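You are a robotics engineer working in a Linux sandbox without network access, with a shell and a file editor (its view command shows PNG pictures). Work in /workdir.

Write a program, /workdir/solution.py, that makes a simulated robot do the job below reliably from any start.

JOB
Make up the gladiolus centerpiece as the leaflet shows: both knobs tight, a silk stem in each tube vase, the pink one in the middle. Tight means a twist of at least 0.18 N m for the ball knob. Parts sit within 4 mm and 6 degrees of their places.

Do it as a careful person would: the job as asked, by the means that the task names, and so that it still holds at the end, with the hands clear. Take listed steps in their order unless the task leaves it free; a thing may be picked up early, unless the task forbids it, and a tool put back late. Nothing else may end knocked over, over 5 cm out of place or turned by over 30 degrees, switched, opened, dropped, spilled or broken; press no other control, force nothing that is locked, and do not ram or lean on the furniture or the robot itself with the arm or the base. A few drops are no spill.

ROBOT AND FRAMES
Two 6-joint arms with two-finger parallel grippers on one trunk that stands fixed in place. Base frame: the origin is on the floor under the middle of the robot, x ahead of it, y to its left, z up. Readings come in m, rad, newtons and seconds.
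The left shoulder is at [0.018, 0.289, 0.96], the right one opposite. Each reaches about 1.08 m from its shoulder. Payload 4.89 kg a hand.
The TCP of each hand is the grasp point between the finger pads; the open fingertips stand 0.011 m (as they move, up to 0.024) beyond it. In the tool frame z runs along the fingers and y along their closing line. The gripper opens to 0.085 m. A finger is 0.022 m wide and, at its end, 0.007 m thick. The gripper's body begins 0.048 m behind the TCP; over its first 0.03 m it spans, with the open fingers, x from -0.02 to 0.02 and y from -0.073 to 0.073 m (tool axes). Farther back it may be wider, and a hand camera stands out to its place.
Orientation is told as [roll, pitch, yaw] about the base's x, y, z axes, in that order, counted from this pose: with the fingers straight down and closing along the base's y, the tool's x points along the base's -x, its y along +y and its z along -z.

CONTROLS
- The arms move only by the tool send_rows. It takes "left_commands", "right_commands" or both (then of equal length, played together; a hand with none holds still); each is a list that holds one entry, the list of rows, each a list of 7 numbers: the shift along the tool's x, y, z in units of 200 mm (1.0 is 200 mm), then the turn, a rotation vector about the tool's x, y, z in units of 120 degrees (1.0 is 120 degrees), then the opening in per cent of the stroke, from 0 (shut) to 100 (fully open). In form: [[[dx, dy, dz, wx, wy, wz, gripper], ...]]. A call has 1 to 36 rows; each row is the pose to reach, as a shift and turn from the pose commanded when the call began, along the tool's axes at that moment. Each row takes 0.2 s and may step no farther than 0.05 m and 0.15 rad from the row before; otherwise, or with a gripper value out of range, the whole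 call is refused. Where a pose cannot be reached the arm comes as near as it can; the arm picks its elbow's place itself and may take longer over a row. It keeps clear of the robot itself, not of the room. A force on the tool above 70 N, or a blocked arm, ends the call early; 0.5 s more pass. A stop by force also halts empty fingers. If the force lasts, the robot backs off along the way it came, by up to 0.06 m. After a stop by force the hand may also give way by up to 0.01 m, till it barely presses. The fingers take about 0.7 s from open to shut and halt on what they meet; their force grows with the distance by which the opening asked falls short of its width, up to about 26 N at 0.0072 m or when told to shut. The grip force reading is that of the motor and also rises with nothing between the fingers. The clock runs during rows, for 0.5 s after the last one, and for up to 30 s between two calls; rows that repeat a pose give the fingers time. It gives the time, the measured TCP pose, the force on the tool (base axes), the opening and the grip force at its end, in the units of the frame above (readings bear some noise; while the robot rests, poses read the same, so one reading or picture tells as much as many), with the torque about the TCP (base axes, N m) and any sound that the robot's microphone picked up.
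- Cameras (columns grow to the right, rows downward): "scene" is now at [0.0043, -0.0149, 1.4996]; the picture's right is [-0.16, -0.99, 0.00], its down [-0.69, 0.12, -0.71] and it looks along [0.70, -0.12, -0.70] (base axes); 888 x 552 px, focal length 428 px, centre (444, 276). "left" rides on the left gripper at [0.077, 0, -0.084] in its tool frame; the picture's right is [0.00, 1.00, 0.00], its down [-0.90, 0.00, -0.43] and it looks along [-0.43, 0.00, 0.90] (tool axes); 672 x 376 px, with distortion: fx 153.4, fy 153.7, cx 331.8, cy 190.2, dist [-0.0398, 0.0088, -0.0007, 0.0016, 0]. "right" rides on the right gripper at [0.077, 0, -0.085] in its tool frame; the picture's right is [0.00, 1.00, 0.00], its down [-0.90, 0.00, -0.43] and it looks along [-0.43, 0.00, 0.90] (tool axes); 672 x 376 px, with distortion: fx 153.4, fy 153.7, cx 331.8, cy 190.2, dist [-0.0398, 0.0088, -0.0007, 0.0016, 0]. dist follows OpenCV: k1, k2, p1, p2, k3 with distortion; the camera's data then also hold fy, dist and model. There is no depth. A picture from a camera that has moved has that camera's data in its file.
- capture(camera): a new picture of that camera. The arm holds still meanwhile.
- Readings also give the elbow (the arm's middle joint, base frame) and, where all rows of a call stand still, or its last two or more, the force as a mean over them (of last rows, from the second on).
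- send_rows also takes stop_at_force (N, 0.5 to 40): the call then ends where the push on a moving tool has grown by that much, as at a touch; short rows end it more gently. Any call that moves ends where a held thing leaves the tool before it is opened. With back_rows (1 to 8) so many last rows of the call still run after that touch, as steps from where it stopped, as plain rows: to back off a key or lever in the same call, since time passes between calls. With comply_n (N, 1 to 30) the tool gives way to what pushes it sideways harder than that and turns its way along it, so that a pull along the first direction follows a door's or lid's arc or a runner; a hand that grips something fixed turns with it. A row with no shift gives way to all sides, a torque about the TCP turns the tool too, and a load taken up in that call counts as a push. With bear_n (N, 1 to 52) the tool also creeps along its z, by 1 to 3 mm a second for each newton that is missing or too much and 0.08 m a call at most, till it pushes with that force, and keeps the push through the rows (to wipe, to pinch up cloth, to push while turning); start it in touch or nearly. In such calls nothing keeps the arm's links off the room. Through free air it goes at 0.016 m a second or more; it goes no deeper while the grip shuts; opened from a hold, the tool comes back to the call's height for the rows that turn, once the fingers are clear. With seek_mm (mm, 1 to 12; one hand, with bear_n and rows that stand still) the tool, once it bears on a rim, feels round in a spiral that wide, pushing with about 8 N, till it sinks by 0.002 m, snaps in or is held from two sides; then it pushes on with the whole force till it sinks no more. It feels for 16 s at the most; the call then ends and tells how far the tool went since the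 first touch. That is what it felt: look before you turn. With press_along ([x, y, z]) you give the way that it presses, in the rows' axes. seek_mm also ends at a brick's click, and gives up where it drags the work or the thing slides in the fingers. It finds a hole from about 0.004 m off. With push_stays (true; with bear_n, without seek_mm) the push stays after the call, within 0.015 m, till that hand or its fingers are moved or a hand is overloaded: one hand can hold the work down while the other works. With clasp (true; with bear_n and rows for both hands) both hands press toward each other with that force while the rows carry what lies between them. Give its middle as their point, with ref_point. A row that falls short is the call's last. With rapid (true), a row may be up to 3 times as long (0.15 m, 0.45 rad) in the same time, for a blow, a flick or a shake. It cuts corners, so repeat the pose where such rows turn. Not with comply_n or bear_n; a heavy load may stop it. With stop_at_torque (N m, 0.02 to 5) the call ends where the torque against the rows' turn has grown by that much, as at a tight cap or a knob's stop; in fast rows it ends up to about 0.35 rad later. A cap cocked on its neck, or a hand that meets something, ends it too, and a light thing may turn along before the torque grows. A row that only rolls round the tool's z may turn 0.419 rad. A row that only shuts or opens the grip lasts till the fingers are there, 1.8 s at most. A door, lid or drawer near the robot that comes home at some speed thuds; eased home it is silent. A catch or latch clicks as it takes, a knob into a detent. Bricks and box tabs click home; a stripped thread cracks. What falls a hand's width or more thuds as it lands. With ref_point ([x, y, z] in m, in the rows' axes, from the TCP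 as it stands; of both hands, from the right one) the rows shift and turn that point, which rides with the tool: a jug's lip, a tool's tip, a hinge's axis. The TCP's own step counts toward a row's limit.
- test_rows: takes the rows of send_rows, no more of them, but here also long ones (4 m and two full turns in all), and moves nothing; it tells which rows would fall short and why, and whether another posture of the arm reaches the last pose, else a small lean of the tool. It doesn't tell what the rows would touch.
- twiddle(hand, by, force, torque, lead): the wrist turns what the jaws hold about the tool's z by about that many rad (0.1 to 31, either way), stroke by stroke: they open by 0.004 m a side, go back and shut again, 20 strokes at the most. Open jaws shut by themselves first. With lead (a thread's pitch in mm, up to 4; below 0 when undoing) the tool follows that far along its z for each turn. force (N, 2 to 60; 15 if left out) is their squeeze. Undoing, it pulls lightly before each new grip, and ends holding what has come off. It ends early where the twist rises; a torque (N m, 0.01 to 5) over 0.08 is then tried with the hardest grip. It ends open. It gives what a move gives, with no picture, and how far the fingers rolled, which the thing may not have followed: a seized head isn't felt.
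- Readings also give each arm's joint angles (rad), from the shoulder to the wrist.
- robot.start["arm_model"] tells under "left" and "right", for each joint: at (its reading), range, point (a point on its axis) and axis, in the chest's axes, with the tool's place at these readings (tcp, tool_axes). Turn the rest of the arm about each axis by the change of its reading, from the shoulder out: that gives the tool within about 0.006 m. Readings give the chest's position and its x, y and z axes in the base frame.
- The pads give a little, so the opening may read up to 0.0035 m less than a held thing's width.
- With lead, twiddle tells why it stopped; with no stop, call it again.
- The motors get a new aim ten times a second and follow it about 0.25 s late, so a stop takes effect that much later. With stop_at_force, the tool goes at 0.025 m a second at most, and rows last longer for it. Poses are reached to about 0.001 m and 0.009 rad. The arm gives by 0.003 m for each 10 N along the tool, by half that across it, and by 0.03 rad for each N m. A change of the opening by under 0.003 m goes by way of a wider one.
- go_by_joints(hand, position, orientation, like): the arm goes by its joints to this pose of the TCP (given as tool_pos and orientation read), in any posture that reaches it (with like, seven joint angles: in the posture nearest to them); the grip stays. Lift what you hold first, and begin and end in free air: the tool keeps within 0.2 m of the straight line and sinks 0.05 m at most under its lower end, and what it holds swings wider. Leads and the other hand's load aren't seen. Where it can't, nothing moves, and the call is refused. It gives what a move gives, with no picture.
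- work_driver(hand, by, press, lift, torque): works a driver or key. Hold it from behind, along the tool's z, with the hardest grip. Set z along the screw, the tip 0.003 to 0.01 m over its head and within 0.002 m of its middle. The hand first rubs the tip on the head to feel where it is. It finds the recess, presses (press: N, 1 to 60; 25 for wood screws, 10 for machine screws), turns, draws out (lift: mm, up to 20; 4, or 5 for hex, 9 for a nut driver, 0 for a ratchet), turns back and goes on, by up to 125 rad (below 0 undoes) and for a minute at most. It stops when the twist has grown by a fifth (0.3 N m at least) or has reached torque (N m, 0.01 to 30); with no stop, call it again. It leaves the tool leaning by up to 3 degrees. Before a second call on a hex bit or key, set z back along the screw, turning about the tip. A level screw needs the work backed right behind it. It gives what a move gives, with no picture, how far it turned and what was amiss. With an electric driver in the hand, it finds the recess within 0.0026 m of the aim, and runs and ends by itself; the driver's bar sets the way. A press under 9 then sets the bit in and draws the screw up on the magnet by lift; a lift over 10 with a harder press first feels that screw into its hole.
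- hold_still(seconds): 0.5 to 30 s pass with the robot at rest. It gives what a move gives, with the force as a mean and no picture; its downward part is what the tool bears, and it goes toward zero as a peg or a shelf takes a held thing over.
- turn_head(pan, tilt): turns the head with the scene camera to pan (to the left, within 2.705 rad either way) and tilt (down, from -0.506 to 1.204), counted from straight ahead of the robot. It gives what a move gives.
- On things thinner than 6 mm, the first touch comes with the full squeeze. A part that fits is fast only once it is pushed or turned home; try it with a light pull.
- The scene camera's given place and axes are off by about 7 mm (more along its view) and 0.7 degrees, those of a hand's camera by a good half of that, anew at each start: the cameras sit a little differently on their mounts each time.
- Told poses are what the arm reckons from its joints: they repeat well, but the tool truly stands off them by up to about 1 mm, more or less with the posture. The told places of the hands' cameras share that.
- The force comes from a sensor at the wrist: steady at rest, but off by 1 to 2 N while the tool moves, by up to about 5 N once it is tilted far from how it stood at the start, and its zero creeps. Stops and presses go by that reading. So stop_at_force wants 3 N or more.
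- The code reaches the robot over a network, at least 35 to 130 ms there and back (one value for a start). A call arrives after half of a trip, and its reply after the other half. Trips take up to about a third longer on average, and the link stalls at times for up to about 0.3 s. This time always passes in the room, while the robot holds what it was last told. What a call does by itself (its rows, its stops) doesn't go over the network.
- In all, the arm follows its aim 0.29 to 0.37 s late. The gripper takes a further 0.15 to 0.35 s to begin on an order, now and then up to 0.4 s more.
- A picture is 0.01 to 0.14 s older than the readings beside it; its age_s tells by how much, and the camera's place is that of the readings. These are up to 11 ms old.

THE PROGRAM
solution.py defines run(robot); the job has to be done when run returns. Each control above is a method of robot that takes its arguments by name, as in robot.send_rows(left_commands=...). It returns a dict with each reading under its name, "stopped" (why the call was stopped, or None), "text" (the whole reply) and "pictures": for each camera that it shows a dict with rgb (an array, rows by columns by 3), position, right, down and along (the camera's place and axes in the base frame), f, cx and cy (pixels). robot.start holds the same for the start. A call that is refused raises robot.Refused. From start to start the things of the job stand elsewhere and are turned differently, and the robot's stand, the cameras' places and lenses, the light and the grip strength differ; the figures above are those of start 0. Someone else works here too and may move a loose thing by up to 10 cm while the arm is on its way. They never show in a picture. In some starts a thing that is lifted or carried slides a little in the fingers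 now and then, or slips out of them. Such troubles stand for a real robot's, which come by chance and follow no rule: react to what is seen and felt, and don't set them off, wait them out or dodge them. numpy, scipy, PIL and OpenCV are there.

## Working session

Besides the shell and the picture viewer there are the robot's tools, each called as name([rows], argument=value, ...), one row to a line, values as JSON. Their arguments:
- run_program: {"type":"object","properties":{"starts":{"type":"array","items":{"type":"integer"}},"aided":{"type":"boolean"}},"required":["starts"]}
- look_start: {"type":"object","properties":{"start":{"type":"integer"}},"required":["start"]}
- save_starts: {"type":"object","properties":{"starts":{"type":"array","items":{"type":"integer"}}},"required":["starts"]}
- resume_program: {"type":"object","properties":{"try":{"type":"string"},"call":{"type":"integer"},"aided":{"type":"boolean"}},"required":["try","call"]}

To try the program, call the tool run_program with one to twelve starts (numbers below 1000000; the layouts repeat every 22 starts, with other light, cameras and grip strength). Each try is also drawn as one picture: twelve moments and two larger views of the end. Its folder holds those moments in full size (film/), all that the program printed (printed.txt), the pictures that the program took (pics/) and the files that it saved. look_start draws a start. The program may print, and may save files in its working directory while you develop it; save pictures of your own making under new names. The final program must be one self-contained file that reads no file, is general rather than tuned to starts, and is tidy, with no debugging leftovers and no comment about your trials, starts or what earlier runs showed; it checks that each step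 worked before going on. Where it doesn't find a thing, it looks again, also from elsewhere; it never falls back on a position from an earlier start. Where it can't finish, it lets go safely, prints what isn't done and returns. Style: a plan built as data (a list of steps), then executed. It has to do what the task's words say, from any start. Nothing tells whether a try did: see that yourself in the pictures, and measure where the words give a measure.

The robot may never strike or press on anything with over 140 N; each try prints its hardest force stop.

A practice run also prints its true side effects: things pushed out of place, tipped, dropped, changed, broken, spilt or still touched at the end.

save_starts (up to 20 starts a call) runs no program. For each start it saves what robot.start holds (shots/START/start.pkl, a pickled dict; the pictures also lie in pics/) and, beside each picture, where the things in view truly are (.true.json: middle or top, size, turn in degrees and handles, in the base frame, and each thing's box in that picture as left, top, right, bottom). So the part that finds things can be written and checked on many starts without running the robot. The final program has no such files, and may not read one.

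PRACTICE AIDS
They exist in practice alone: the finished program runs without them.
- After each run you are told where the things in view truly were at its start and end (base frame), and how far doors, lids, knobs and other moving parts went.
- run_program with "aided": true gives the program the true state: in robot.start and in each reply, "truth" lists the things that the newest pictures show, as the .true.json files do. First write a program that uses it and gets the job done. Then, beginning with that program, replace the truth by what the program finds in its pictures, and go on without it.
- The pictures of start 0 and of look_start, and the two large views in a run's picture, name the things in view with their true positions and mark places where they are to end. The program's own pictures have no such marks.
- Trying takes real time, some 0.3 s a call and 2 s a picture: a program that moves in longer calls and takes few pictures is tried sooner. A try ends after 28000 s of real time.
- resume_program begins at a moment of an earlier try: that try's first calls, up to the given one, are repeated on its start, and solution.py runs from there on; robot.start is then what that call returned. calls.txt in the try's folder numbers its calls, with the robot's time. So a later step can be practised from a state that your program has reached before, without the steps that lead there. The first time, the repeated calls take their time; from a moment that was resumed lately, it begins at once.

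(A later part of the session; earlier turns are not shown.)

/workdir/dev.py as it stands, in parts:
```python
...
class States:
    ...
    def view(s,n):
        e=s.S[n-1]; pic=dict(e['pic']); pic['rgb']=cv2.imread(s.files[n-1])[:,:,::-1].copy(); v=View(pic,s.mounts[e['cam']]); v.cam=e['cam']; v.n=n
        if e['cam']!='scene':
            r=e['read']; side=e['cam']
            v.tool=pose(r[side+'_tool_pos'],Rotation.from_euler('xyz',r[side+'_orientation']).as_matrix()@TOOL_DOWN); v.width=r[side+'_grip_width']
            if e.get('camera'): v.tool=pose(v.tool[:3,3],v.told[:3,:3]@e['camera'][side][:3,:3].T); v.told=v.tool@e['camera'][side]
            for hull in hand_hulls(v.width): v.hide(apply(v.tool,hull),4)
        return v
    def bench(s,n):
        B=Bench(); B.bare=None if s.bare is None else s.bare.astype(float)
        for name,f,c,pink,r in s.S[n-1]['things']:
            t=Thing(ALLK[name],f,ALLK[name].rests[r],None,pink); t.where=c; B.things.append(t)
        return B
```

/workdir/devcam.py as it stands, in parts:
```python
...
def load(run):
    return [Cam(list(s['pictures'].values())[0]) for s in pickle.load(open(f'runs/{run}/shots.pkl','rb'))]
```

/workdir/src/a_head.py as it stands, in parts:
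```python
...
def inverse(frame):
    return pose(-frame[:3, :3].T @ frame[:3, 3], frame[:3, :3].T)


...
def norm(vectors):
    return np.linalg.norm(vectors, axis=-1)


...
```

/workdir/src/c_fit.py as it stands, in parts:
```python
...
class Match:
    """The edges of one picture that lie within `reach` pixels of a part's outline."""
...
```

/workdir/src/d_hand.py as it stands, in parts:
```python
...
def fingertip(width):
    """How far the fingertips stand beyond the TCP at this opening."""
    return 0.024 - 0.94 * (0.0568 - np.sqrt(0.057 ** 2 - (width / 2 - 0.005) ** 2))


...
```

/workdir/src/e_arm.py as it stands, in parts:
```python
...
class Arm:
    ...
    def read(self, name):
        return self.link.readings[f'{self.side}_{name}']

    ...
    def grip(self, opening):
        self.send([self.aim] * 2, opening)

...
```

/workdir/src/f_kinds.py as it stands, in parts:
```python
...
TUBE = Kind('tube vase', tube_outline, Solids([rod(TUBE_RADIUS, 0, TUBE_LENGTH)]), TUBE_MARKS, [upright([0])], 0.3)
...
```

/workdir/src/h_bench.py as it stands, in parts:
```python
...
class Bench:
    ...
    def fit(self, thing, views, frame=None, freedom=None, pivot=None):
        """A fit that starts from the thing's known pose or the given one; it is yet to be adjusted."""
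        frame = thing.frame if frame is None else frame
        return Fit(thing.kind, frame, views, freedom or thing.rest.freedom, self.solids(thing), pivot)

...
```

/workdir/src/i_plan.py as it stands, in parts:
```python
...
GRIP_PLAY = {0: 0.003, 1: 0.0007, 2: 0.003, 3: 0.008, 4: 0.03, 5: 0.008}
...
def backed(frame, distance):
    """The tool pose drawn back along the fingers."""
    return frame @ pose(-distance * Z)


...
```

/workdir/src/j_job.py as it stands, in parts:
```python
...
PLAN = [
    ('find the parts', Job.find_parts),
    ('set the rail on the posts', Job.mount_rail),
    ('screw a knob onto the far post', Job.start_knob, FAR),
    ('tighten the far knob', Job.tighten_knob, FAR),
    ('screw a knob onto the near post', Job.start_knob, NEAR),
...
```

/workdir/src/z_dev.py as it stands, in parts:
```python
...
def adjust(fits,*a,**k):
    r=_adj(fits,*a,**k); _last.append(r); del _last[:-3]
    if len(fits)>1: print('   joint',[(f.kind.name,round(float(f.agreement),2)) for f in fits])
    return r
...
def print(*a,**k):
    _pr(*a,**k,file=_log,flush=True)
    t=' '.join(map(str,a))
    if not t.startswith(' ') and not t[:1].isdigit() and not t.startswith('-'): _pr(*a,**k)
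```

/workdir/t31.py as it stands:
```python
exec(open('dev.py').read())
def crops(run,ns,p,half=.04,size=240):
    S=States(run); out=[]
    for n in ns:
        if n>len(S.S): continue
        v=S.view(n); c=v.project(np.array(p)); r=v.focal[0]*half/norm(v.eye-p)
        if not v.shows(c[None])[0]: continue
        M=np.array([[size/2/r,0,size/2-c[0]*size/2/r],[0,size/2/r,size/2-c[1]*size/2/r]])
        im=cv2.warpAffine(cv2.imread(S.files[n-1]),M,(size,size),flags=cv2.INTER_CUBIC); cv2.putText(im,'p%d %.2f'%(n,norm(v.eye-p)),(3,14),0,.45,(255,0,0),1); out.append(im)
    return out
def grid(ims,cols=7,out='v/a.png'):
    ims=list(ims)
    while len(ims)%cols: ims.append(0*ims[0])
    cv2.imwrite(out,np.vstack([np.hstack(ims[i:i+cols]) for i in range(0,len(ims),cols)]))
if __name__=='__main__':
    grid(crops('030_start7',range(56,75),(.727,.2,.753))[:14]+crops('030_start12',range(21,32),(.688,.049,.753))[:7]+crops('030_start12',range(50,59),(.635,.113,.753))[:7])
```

View /workdir/v/a.png

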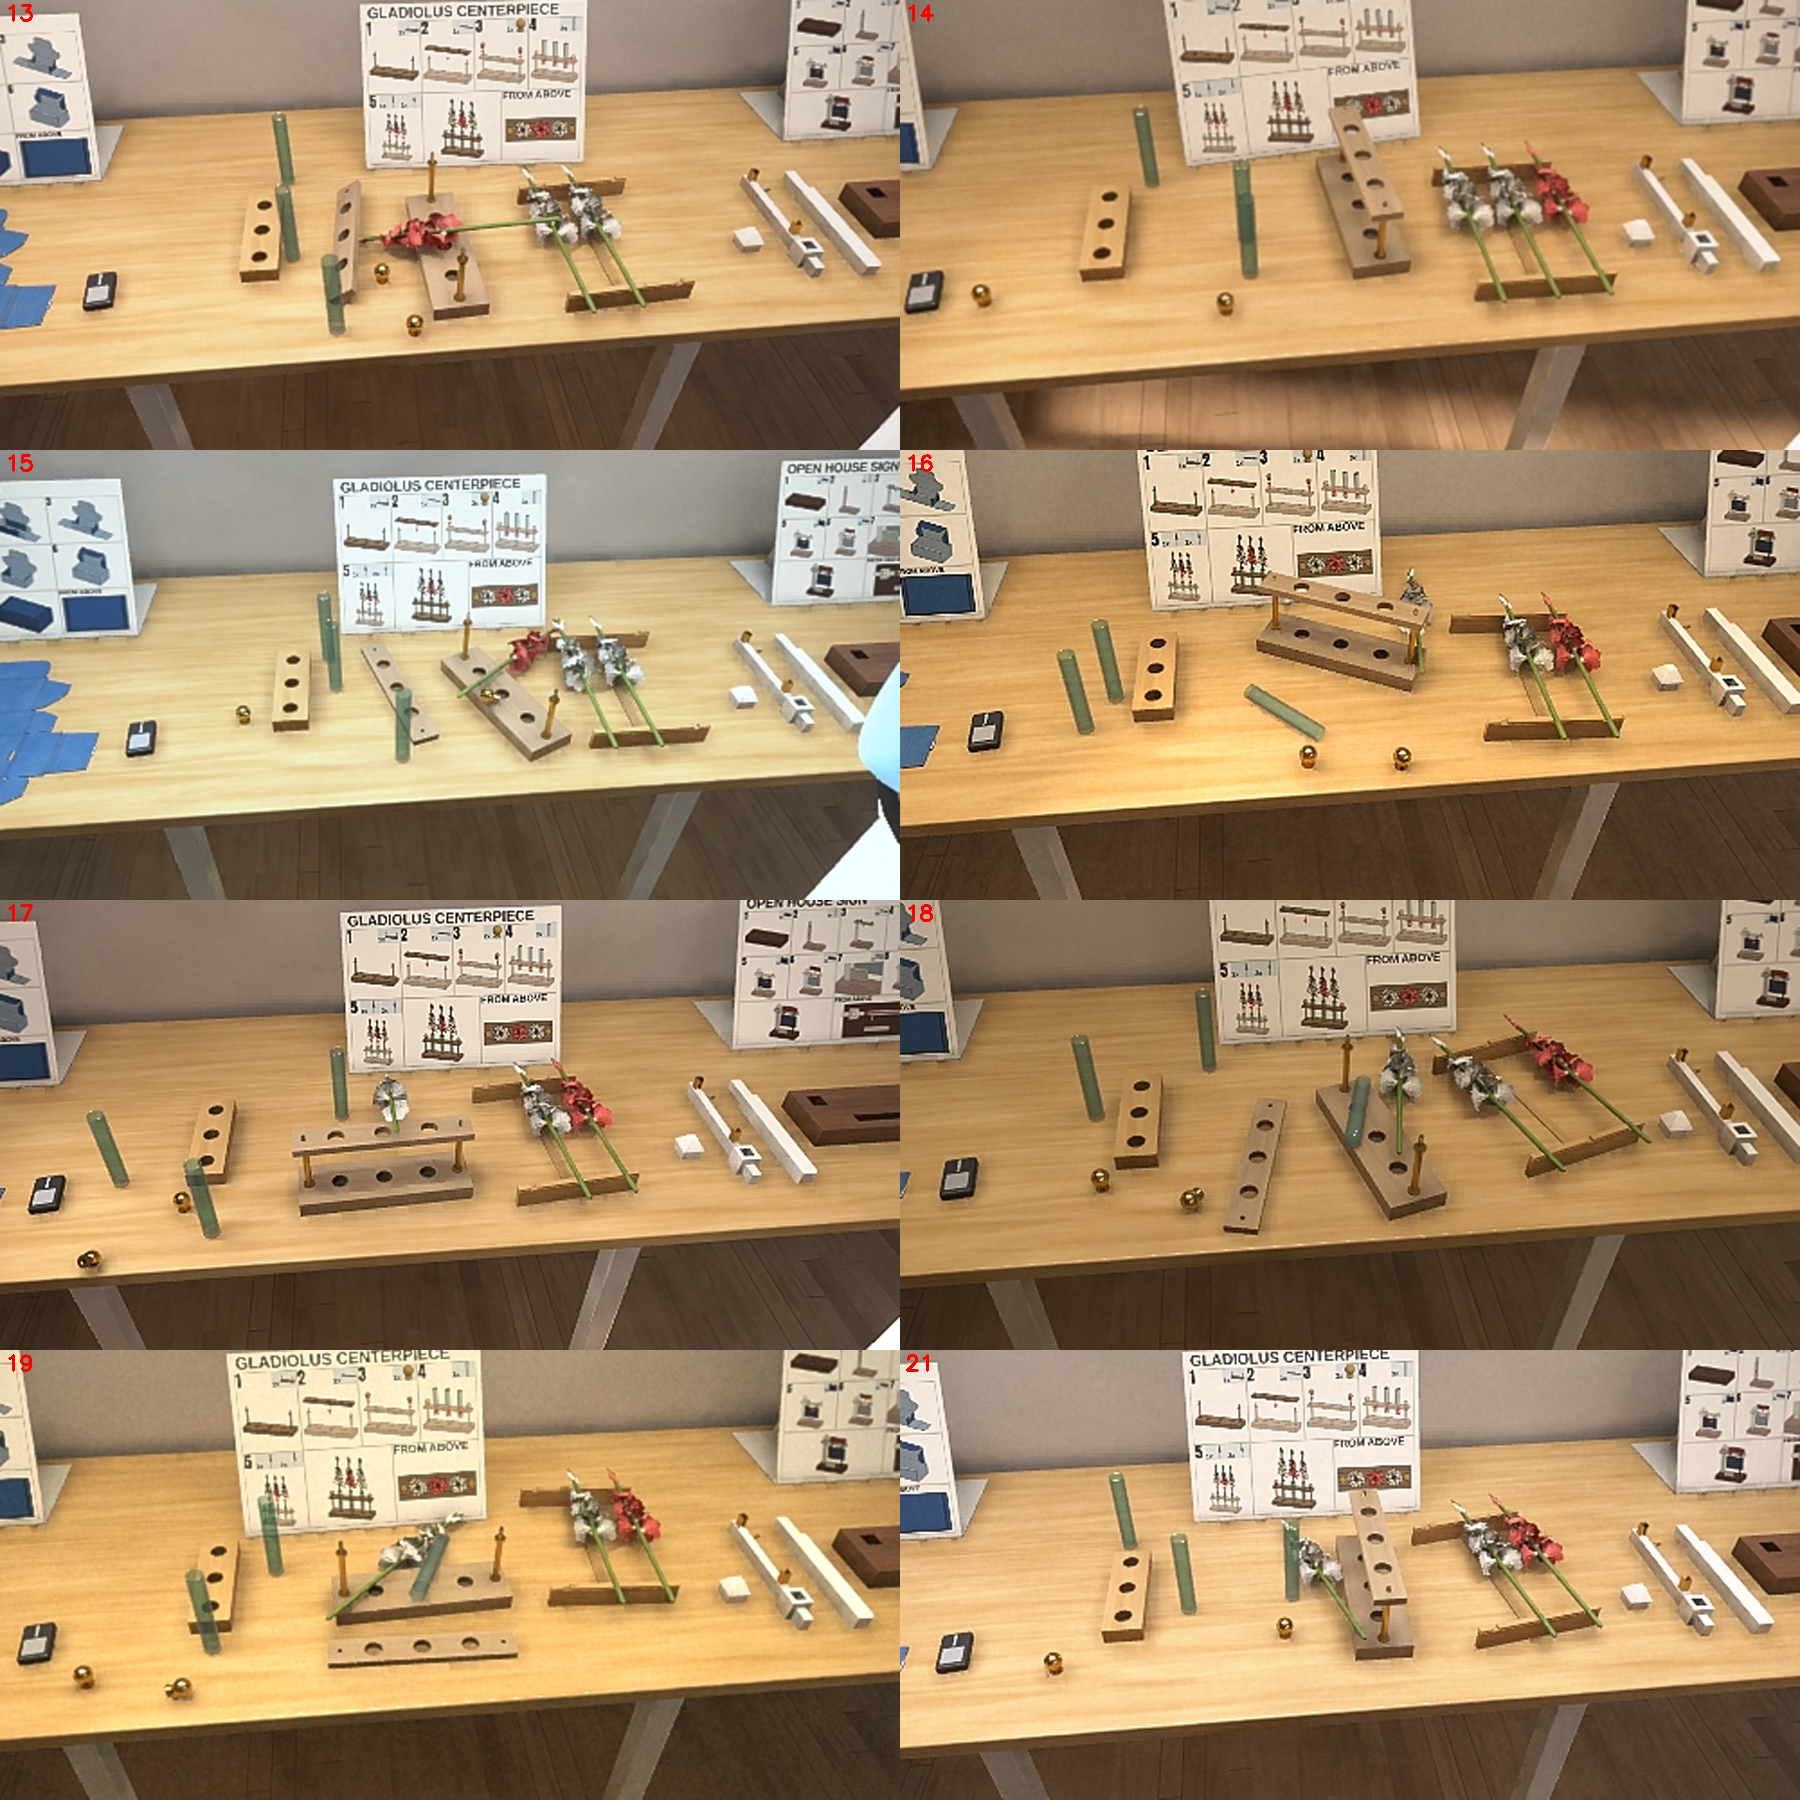

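```bash
cd /workdir && cat > t33.py <<'E'
exec(open('t31.py').read().split("if __name__")[0])
ims=[]
for s,p in ((16,(.804,-.051,.753)),(18,(.868,-.182,.779)),(19,(.844,-.141,.778))):
    S=States('031_start%d'%s); n0,n1,T=pickle.load(open(S.dir+'/drop.pkl','rb'))
    print(s,n0,n1,len(S.S),[t for t in T if t['name']=='tube vase' and t['centre'][2]<.79])
    ims+=crops(S.run,[n1,n1+1,n1+2],p,.1,560)
grid(ims,3)
E
python3 t33.py
```

```text
16 24 33 35 [{'name': 'tube vase', 'centre': [0.804, -0.051, 0.753], 'size': [0.025, 0.025, 0.145], 'yaw': -46.0, 'tilt': 90, 'foot_top_z': [0.735, 0.77]}]
18 22 31 33 [{'name': 'tube vase', 'centre': [0.868, -0.182, 0.779], 'size': [0.025, 0.025, 0.145], 'yaw': 75.0, 'tilt': 90, 'foot_top_z': [0.763, 0.794]}]
19 22 31 33 [{'name': 'tube vase', 'centre': [0.844, -0.141, 0.778], 'size': [0.025, 0.025, 0.145], 'yaw': -114.0, 'tilt': 90, 'foot_top_z': [0.763, 0.793]}]
```

View /workdir/v/a.png

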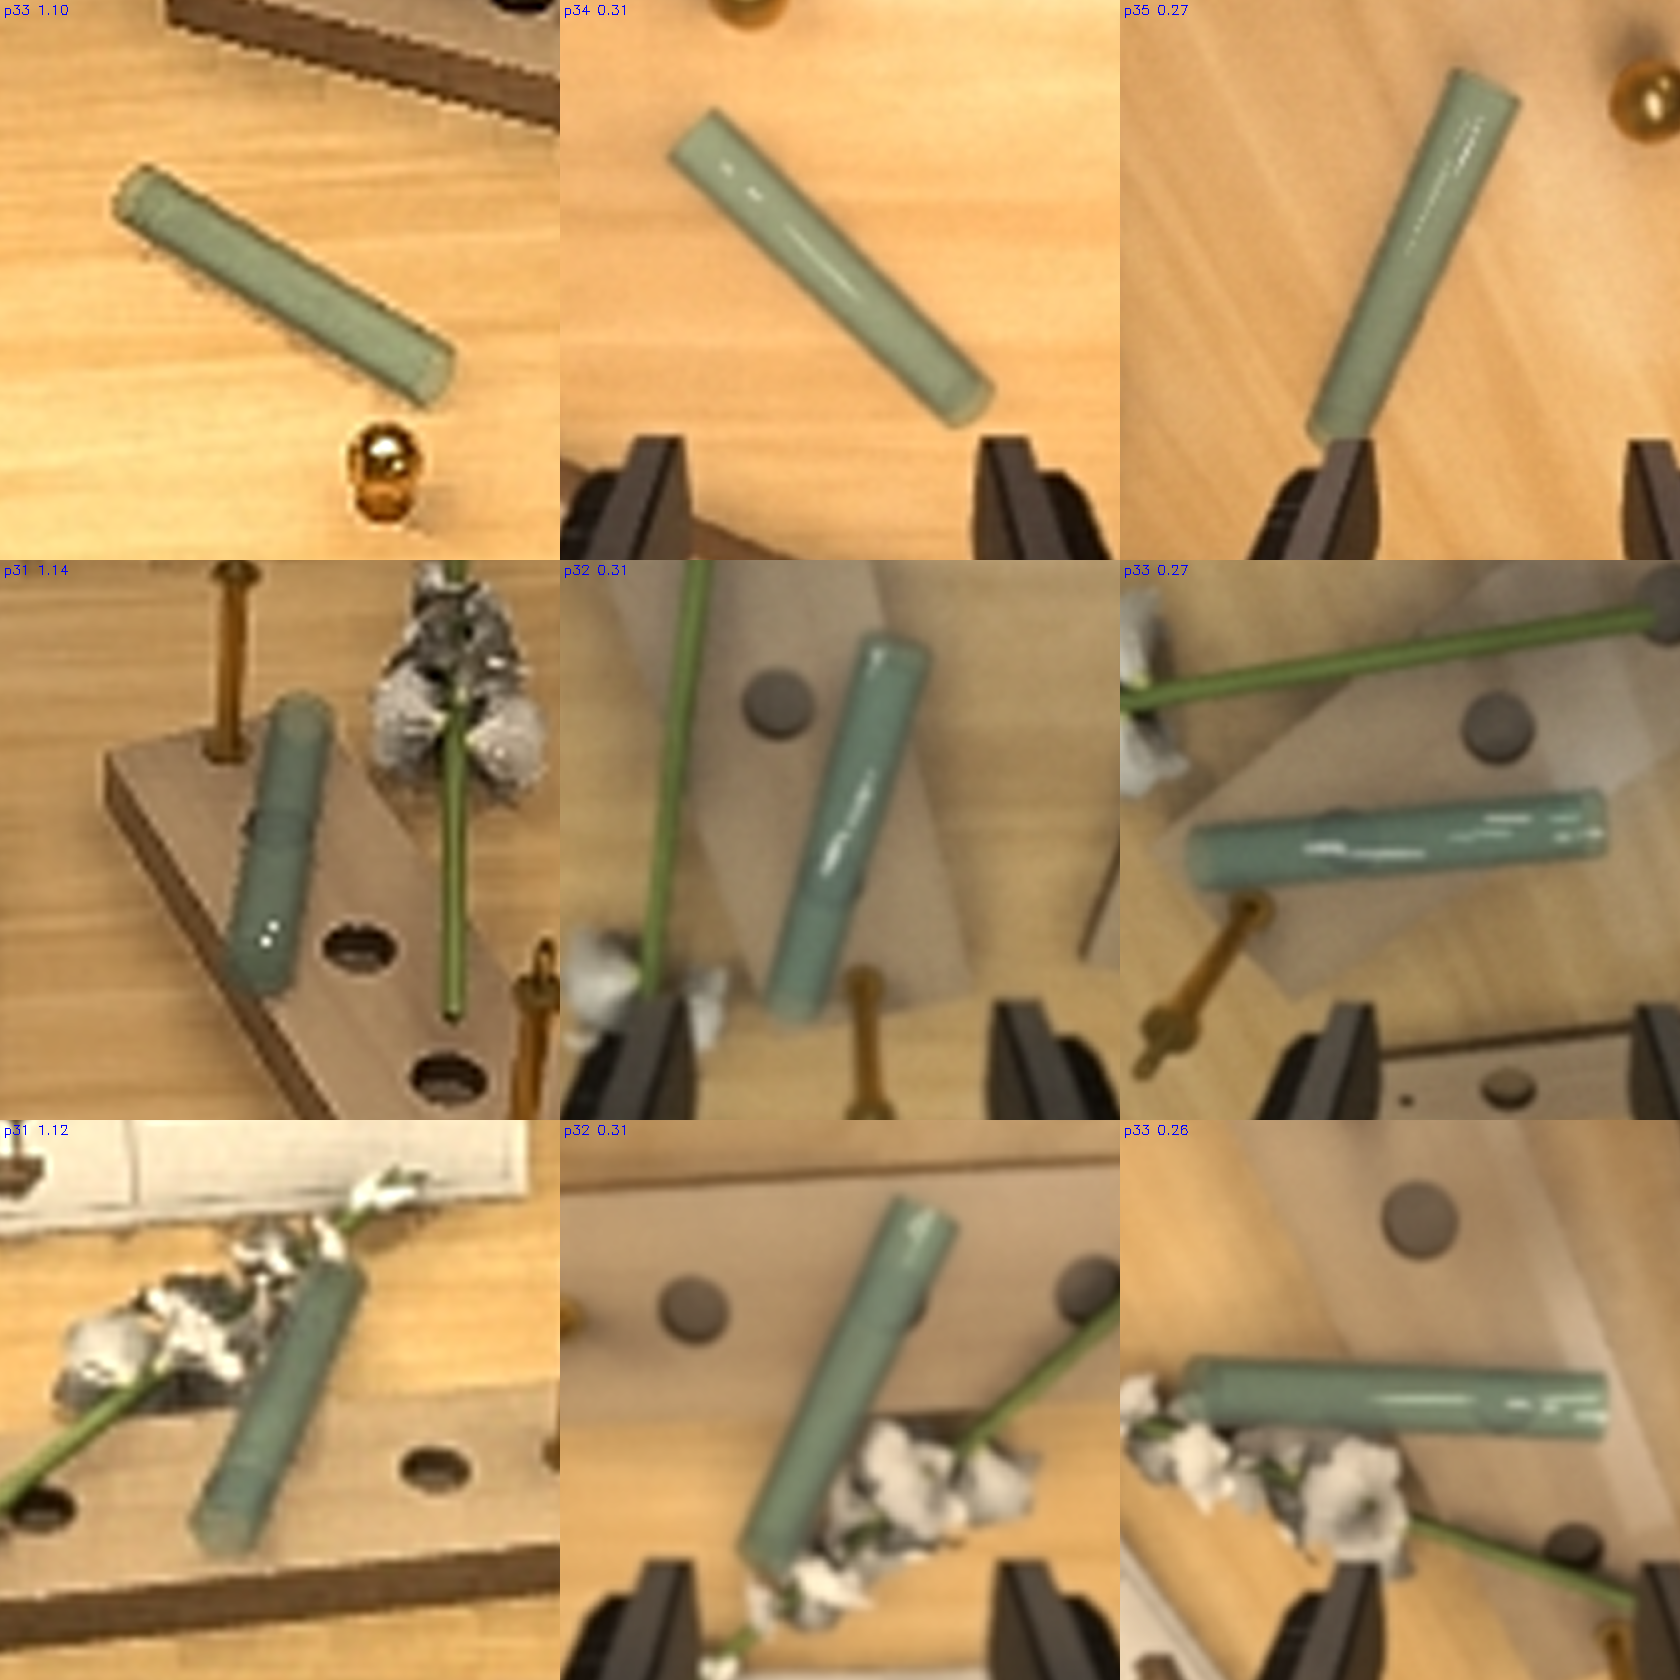

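```bash
cd /workdir && cat > t34.py <<'E'
exec(open('t31.py').read().split("if __name__")[0])
ims=[]
for run,ns in (('030_start10',(9,41,42,43)),('030_start10',(63,64,65,55)),('030_start11',(9,48,49,50))):
    S=States(run)
    for n in ns:
        B=S.bench(max(n,10)); v=S.view(n)
        t=min([t for t in B.things if t.kind is TUBE],key=lambda t:norm(t.middle-v.eye)); ims+=crops(run,[n],t.middle,.11,450) or [cv2.resize(cv2.imread(S.files[n-1])[0:376,148:524],(450,450))]
grid(ims,4)
E
python3 t34.py
```

```text
(no output)
```

View /workdir/v/a.png

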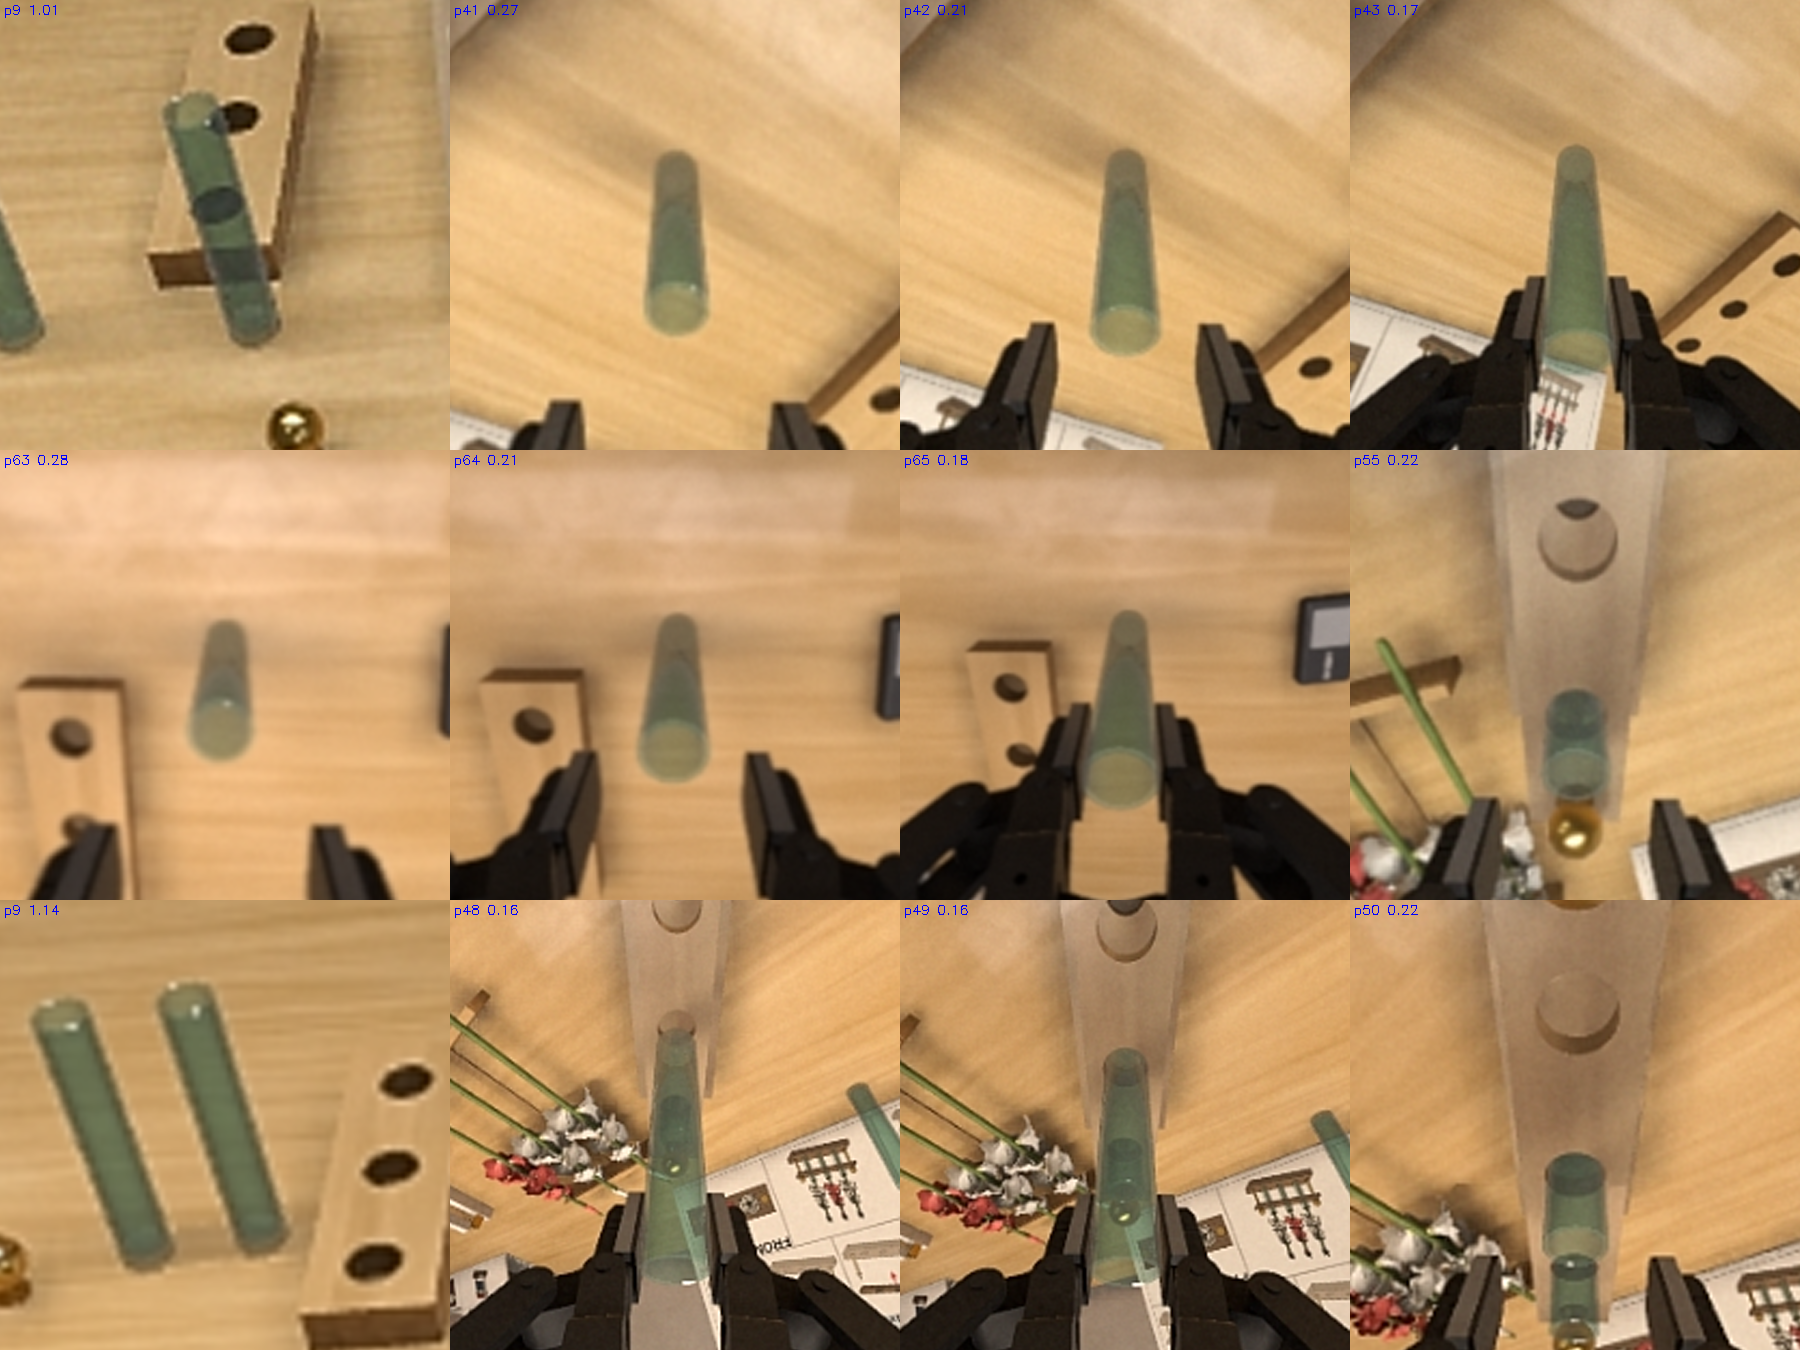

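```bash
cd /workdir
python3 - <<'E'
import glob,re
for f in sorted(glob.glob('/workdir/runs/0[23][0789]_start*/log.txt')):
    on=False; out=''
    for l in open(f):
        if 'STEP' in l:
            on='tube vase in' in l
            if on: out+='\n   '
        if not on: continue
        if ' take ' in l: out+=' ['+' '.join(l.split()[4:7])+(' relay' if float(l.split('->')[1].split()[2])<.745 else '')+']'
        m=re.search(r'lower to (\S+): (\w+) (\S+)',l)
        if m: out+=' %s'%m.group(3)[2:]
        if 'hole:' in l: out+=' FAIL('+l.split(':')[1].strip()[-14:]+')'
    if out: print(f.split('/')[3],out)
E
grep -A42 'STEP stand a tube vase in the middle' runs/030_start11/log.txt | cut -c1-130
```

```text
028_start1 
    [right c1.4 p0.20] 0956 0126
    [left c1.8 p0.40] 0956 0117
    [right c2.2 p0.60] 0964 0129
028_start2 
    [right c1.3 p0.00] 1108 0962 0171 0110
    [right c1.2 p0.00] 0959 0112
    [right c1.8 p0.60] 0959 0212 0105
028_start3 
    [right c1.6 p0.40] 1217 0964 0170 0163 0162 0163 0164 FAIL(nto its socket) 0964 0125
    [right c2.0 p0.60] 1110 0957 0109
    [left c1.7 p0.40] 0960 0244 0161 0121
030_start10 
    [right c1.4 p0.20] 1194 1221 1208 1201 1234 FAIL(rough the rail) 0964 0119
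    [left c1.6 p0.40] 0962 0108
    [left c1.4 p0.00] FAIL( stay in place) FAIL( stay in place) .0006 [right c1.2 p0.00] FAIL( stay in place) .0006 [right c1.2 p0.00] 0959 0276 0242 0242 0111
030_start11 
    [left c2.0 p0.60] 0964 0117
    [left c1.6 p0.40] 0960 0111
    [left c2.4 p1.00] 0966 0257 0257 0253 0248 0245 FAIL(nto its socket) 0963 0233 0231 0230 0225 0223 FAIL(nto its socket) 0435 FAIL(und no footing) 0435 FAIL(und no footing) 0418 FAIL(und no footing) 0418
030_start5 
    [right c1.8 p0.40] 0963 0125
    [left c1.6 p0.40] 0961 0203 0145
    [left c1.3 p0.00] 0964 0106
030_start6 
    [right c1.2 p0.00] 0961 0113
    [right c1.3 p0.00] 0963 0110
    [right c1.2 p0.00] 0952 0109
030_start8 
    [right c1.3 p0.00] 0964 0116
    [right c1.8 p0.40] 0958 0169 0112
    [right c1.8 p0.60] 0959 0112
030_start9 
    [right c1.4 p0.20] 0967 0117
    [left c2.1 p0.80] 0960 0117
    [left c1.9 p0.60] 0960 0121
 742.2 STEP stand a tube vase in the middle hole call 220 cpu 18
 742.2  take tube vase left c1.6 p0.40 x-0.002 r0.00 (0.8440 0.3088 0.7400 y0.0) -> (0.7813 -0.1046 0.7523 y145.3)
 747.1   confirm p44 tube vase True a0.92 n96 d1.2 (0.8451 0.3083 0.7400 y0.0)
 754.1   confirm p45 tube vase True a0.82 n96 d0.2 (0.8451 0.3085 0.7400 y0.0)
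 758.9   gripped w0.0248 23.3 [-0.3  0.7 -0.1] call 229
 761.2   in hand p46 a0.91/0.91 n67 [ 0.8 -0.  -0.9] [-1. -4. -0.]
 771.1   in hand p47 a0.88/0.88 n67 [ 0.4 -0.  -0.1] [-1. -0. -0.]
 771.1   confirm p47 stand True a0.84 n200 d0.5 (0.7809 -0.1046 0.7403 y145.2)
 775.5   in hand p48 a0.82/0.81 n66 [ 0.6  0.1 -0.9] [-0. -5. -0.]
 775.5   confirm p48 stand True a0.61 n109 d0.1 (0.7808 -0.1046 0.7403 y145.3)
 783.8   lower to 0.096: False 0.0960 [ 0.3  0.4 -0.7]
 783.8   in hand p49 a0.80/0.79 n36 [-0.4  0.1 -0.7] [ 0.  0. -0.]
 783.8   confirm p49 stand True a0.66 n99 d0.7 (0.7811 -0.1047 0.7403 y145.5)
 794.8   lower to 0.008: False 0.0111 [0.  0.4 4.4]
 798.9   in place p50 tube vase True a0.63 n37 [-0.1  0.1 -0.6]
 798.9 STEP stand a tube vase in the near hole call 250 cpu 19
 798.9  take tube vase left c2.4 p1.00 x-0.005 r0.00 (1.0249 0.0014 0.7400 y0.0) -> (0.7234 -0.0650 0.7523 y145.5)
 803.0   confirm p51 tube vase True a0.90 n96 d2.0 (1.0266 0.0003 0.7400 y0.0)
 809.8   confirm p52 tube vase True a0.85 n71 d0.1 (1.0265 0.0003 0.7400 y0.0)
 814.3   gripped w0.0244 23.9 [ 0.4 -0.2 -1.1] call 259
 816.7   in hand p53 a0.73/0.73 n61 [-3.3  1.6 -1.8] [ 7. 13. -0.]
 823.8   in hand p54 a0.79/0.86 n61 [-2.9  1.6 -2.1] [ 9. 14. -0.]
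 823.8   confirm p54 stand True a0.83 n120 d0.9 (0.7807 -0.1046 0.7403 y145.2)
 829.3   in hand p55 a0.70/0.61 n61 [-2.8  1.6 -1. ] [ 8. 10. -0.]
 829.3   confirm p55 stand True a0.64 n46 d0.2 (0.7807 -0.1045 0.7402 y145.2)
 833.5   lower to 0.096: False 0.0966 [ 0.6  0.6 -1.6]
 833.5   in hand p56 a0.87/0.77 n26 [-2.4  1.5  0.1] [ 6.  9. -0.]
 833.5   confirm p56 stand True a0.73 n28 d0.5 (0.7806 -0.1047 0.7403 y145.1)
 844.0   lower to 0.008: True 0.0257 [ 1.   0.5 -0.4]
 852.7   in hand p57 a0.00/0.00 n0 [-3.5  1.7  0.1] [ 8. 17. -0.]
 854.1   lower to 0.008: True 0.0257 [ 1.7  0.4 -0.9]
 862.9   in hand p58 a0.00/0.00 n0 [-3.5  1.7  0.1] [ 8. 17. -0.]
 864.3   lower to 0.008: True 0.0253 [ 1.2  0.2 -0.4]
 872.7   in hand p59 a0.00/0.00 n0 [-3.5  1.7  0.1] [ 8. 17. -0.]
 874.1   lower to 0.008: True 0.0248 [ 1.1  0.2 -0.2]
 883.2   in hand p60 a0.00/0.00 n0 [-3.5  1.7  0.1] [ 8. 17. -0.]
 884.6   lower to 0.008: True 0.0245 [ 0.6  0.  -0.1]
 894.0   in hand p61 a0.00/0.00 n0 [-3.5  1.7  0.1] [ 8. 17. -0.]
stand a tube vase in the near hole: the tube vase does not go into its socket
 898.2   in hand p62 a0.68/0.72 n60 [-6.5  1.3 -1.5] [ 5. 30. -0.]
 904.0   in hand p63 a0.85/0.83 n61 [-6.   1.3 -2.4] [ 6. 29. -0.]
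 904.0   confirm p63 stand True a0.83 n124 d2.3 (0.7795 -0.1028 0.7402 y145.1)
 909.4   in hand p64 a0.69/0.65 n61 [-6.4  1.2 -1.4] [ 5. 30. -0.]
```

```bash
cd /workdir && cat > t35.py <<'E'
exec(open('dev.py').read())
import sys
def still(f):
    f.matches=[Match(v,f.frame,f.kind,f.others,1.5) for v in f.views]; return f
for run in sys.argv[1:]:
    S=States(run); ref=None; out=''
    for n in range(10,min(len(S.S),62)+1):
        e=S.S[n-1]; B=S.bench(n); held=[t for t in B.things if t.where==e['cam'] and t.kind in(TUBE,)]
        if not held:
            if out: print(run[4:],out)
            ref=None; out=''; continue
        t=held[0]; v=S.view(n)
        if ref is None: ref=inverse(v.tool)@t.frame
        pads=backed(v.tool,.012-fingertip(v.width))
        a0=still(B.fit(t,[v],v.tool@ref)).agreement
        f=adjust([B.fit(t,[v],v.tool@ref,GRIP_PLAY,pads)],(9,6,4,3,2,1.5))
        g=adjust([B.fit(t,[v],v.tool@ref,GRIP_PLAY,pads)],(4,3,2,1.5))
        d=lambda f:1000*(inverse(v.tool@ref)@f.frame)[:3,3]
        if len(out)<170: out+=' |p%d %.2f %.2f(%.0f,%.0f) %.2f(%.0f,%.0f)'%(n,a0,f.agreement,*d(f)[::2],g.agreement,*d(g)[::2])
    if out: print(run[4:],out)
E
python3 t35.py 030_start10 030_start11 028_start1 028_start3 030_start5 030_start8
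```

```text
start10  |p43 0.87 0.88(1,-0) 0.87(1,-0) |p44 0.75 0.79(-0,3) 0.81(-0,3) |p45 0.64 0.70(-8,0) 0.70(0,-1) |p46 0.57 0.68(-2,3) 0.68(-1,-0) |p47 0.60 0.62(-10,3) 0.72(-1,-0) |p48 0.52 0.71(-10,1) 0.69(-2,-0)
start10  |p58 0.75 0.80(0,-0) 0.79(0,-0) |p59 0.75 0.78(1,-1) 0.81(1,-1) |p60 0.73 0.77(0,-1) 0.76(0,-1) |p61 0.68 0.77(1,-2) 0.77(1,-2)
start11  |p39 0.67 0.67(-0,0) 0.67(-0,0) |p40 0.90 0.91(-1,0) 0.91(-1,0) |p41 0.65 0.74(-1,-0) 0.74(-1,-0) |p42 0.81 0.87(-1,0) 0.87(-1,0)
start11  |p46 0.81 0.90(1,-1) 0.90(1,-1) |p47 0.89 0.89(0,-0) 0.89(0,-0) |p48 0.73 0.81(0,-1) 0.81(0,-1) |p49 0.70 0.79(-1,-1) 0.79(-1,-1)
start11  |p53 0.24 0.70(-3,-2) 0.72(-3,-2) |p54 0.28 0.78(-3,-2) 0.79(-3,-2) |p55 0.19 0.68(-3,-1) 0.70(-3,-1) |p56 0.13 0.87(-2,0) 0.87(-3,0) |p57 0.00 0.00(-0,0) 0.00(-0,0) |p58 0.00 0.00(0,0) 0.00(0,0)
start1  |p37 0.94 0.94(1,-0) 0.94(1,-0) |p38 0.79 0.94(1,-2) 0.94(1,-2) |p39 0.66 0.80(0,-2) 0.81(0,-2) |p40 0.58 0.71(0,-1) 0.71(0,-1)
start1  |p44 0.78 0.92(0,-1) 0.92(0,-1) |p45 0.69 0.89(1,-1) 0.89(1,-1) |p46 0.74 0.83(1,-1) 0.83(1,-1) |p47 0.75 0.85(0,-1) 0.85(0,-1)
start1  |p51 0.89 0.89(0,-0) 0.89(0,-0) |p52 0.94 0.94(1,-0) 0.94(1,-0) |p53 0.73 0.82(-1,-1) 0.80(-1,-1) |p54 0.88 0.88(1,-0) 0.88(1,-0)
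start3  |p35 0.52 0.62(-11,3) 0.69(1,1) |p36 0.79 0.91(0,1) 0.91(0,1) |p37 0.60 0.74(-4,4) 0.66(-2,0) |p38 0.62 0.76(-1,-4) 0.77(-0,3) |p39 0.36 0.33(2,5) 0.36(-0,-0) |p40 0.21 0.33(0,1) 0.33(0,1)
start3  |p51 0.79 0.84(-1,1) 0.84(-1,1) |p52 0.50 0.84(0,-0) 0.84(0,-1) |p53 0.55 0.60(-0,0) 0.60(-0,0) |p54 0.20 0.68(2,0) 0.68(2,0)
start3  |p58 0.40 0.75(0,0) 0.75(0,0) |p59 0.57 0.77(0,0) 0.75(0,0) |p60 0.30 0.63(-1,3) 0.61(0,0)
start3  |p62 0.48 0.85(-0,-3) 0.85(-0,-3)
start5  |p40 0.89 0.89(0,-0) 0.89(0,-0) |p41 0.91 0.91(0,-0) 0.90(0,-0) |p42 0.67 0.73(-4,-1) 0.74(-4,-0) |p43 0.70 0.75(-1,-0) 0.75(-1,-0)
start5  |p47 0.60 0.82(0,-1) 0.81(0,-1) |p48 0.70 0.90(0,0) 0.90(0,0) |p49 0.68 0.88(0,-0) 0.89(0,-0) |p50 0.32 0.77(0,2) 0.78(-0,-0)
start5  |p54 0.66 0.77(-5,0) 0.80(-5,0) |p55 0.92 0.92(1,-0) 0.92(1,-0) |p56 0.79 0.81(1,-1) 0.77(1,-0) |p57 0.54 0.71(0,-2) 0.52(0,-0)
start8  |p42 0.86 0.86(0,-0) 0.86(0,-0) |p43 0.89 0.89(0,-0) 0.89(0,-0) |p44 0.84 0.79(-0,0) 0.82(-0,0) |p45 0.81 0.81(-1,0) 0.78(-1,0)
start8  |p49 0.83 0.88(1,-0) 0.88(1,-0) |p50 0.76 0.93(0,1) 0.94(0,1) |p51 0.81 0.85(1,-0) 0.85(1,-0) |p52 0.74 0.89(-0,-0) 0.89(-0,-0)
start8  |p56 0.92 0.89(-0,0) 0.87(-0,0) |p57 0.94 0.94(-0,0) 0.94(-0,0) |p58 0.71 0.90(-1,-1) 0.90(-1,-1) |p59 0.88 0.88(0,-0) 0.88(0,0)
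```

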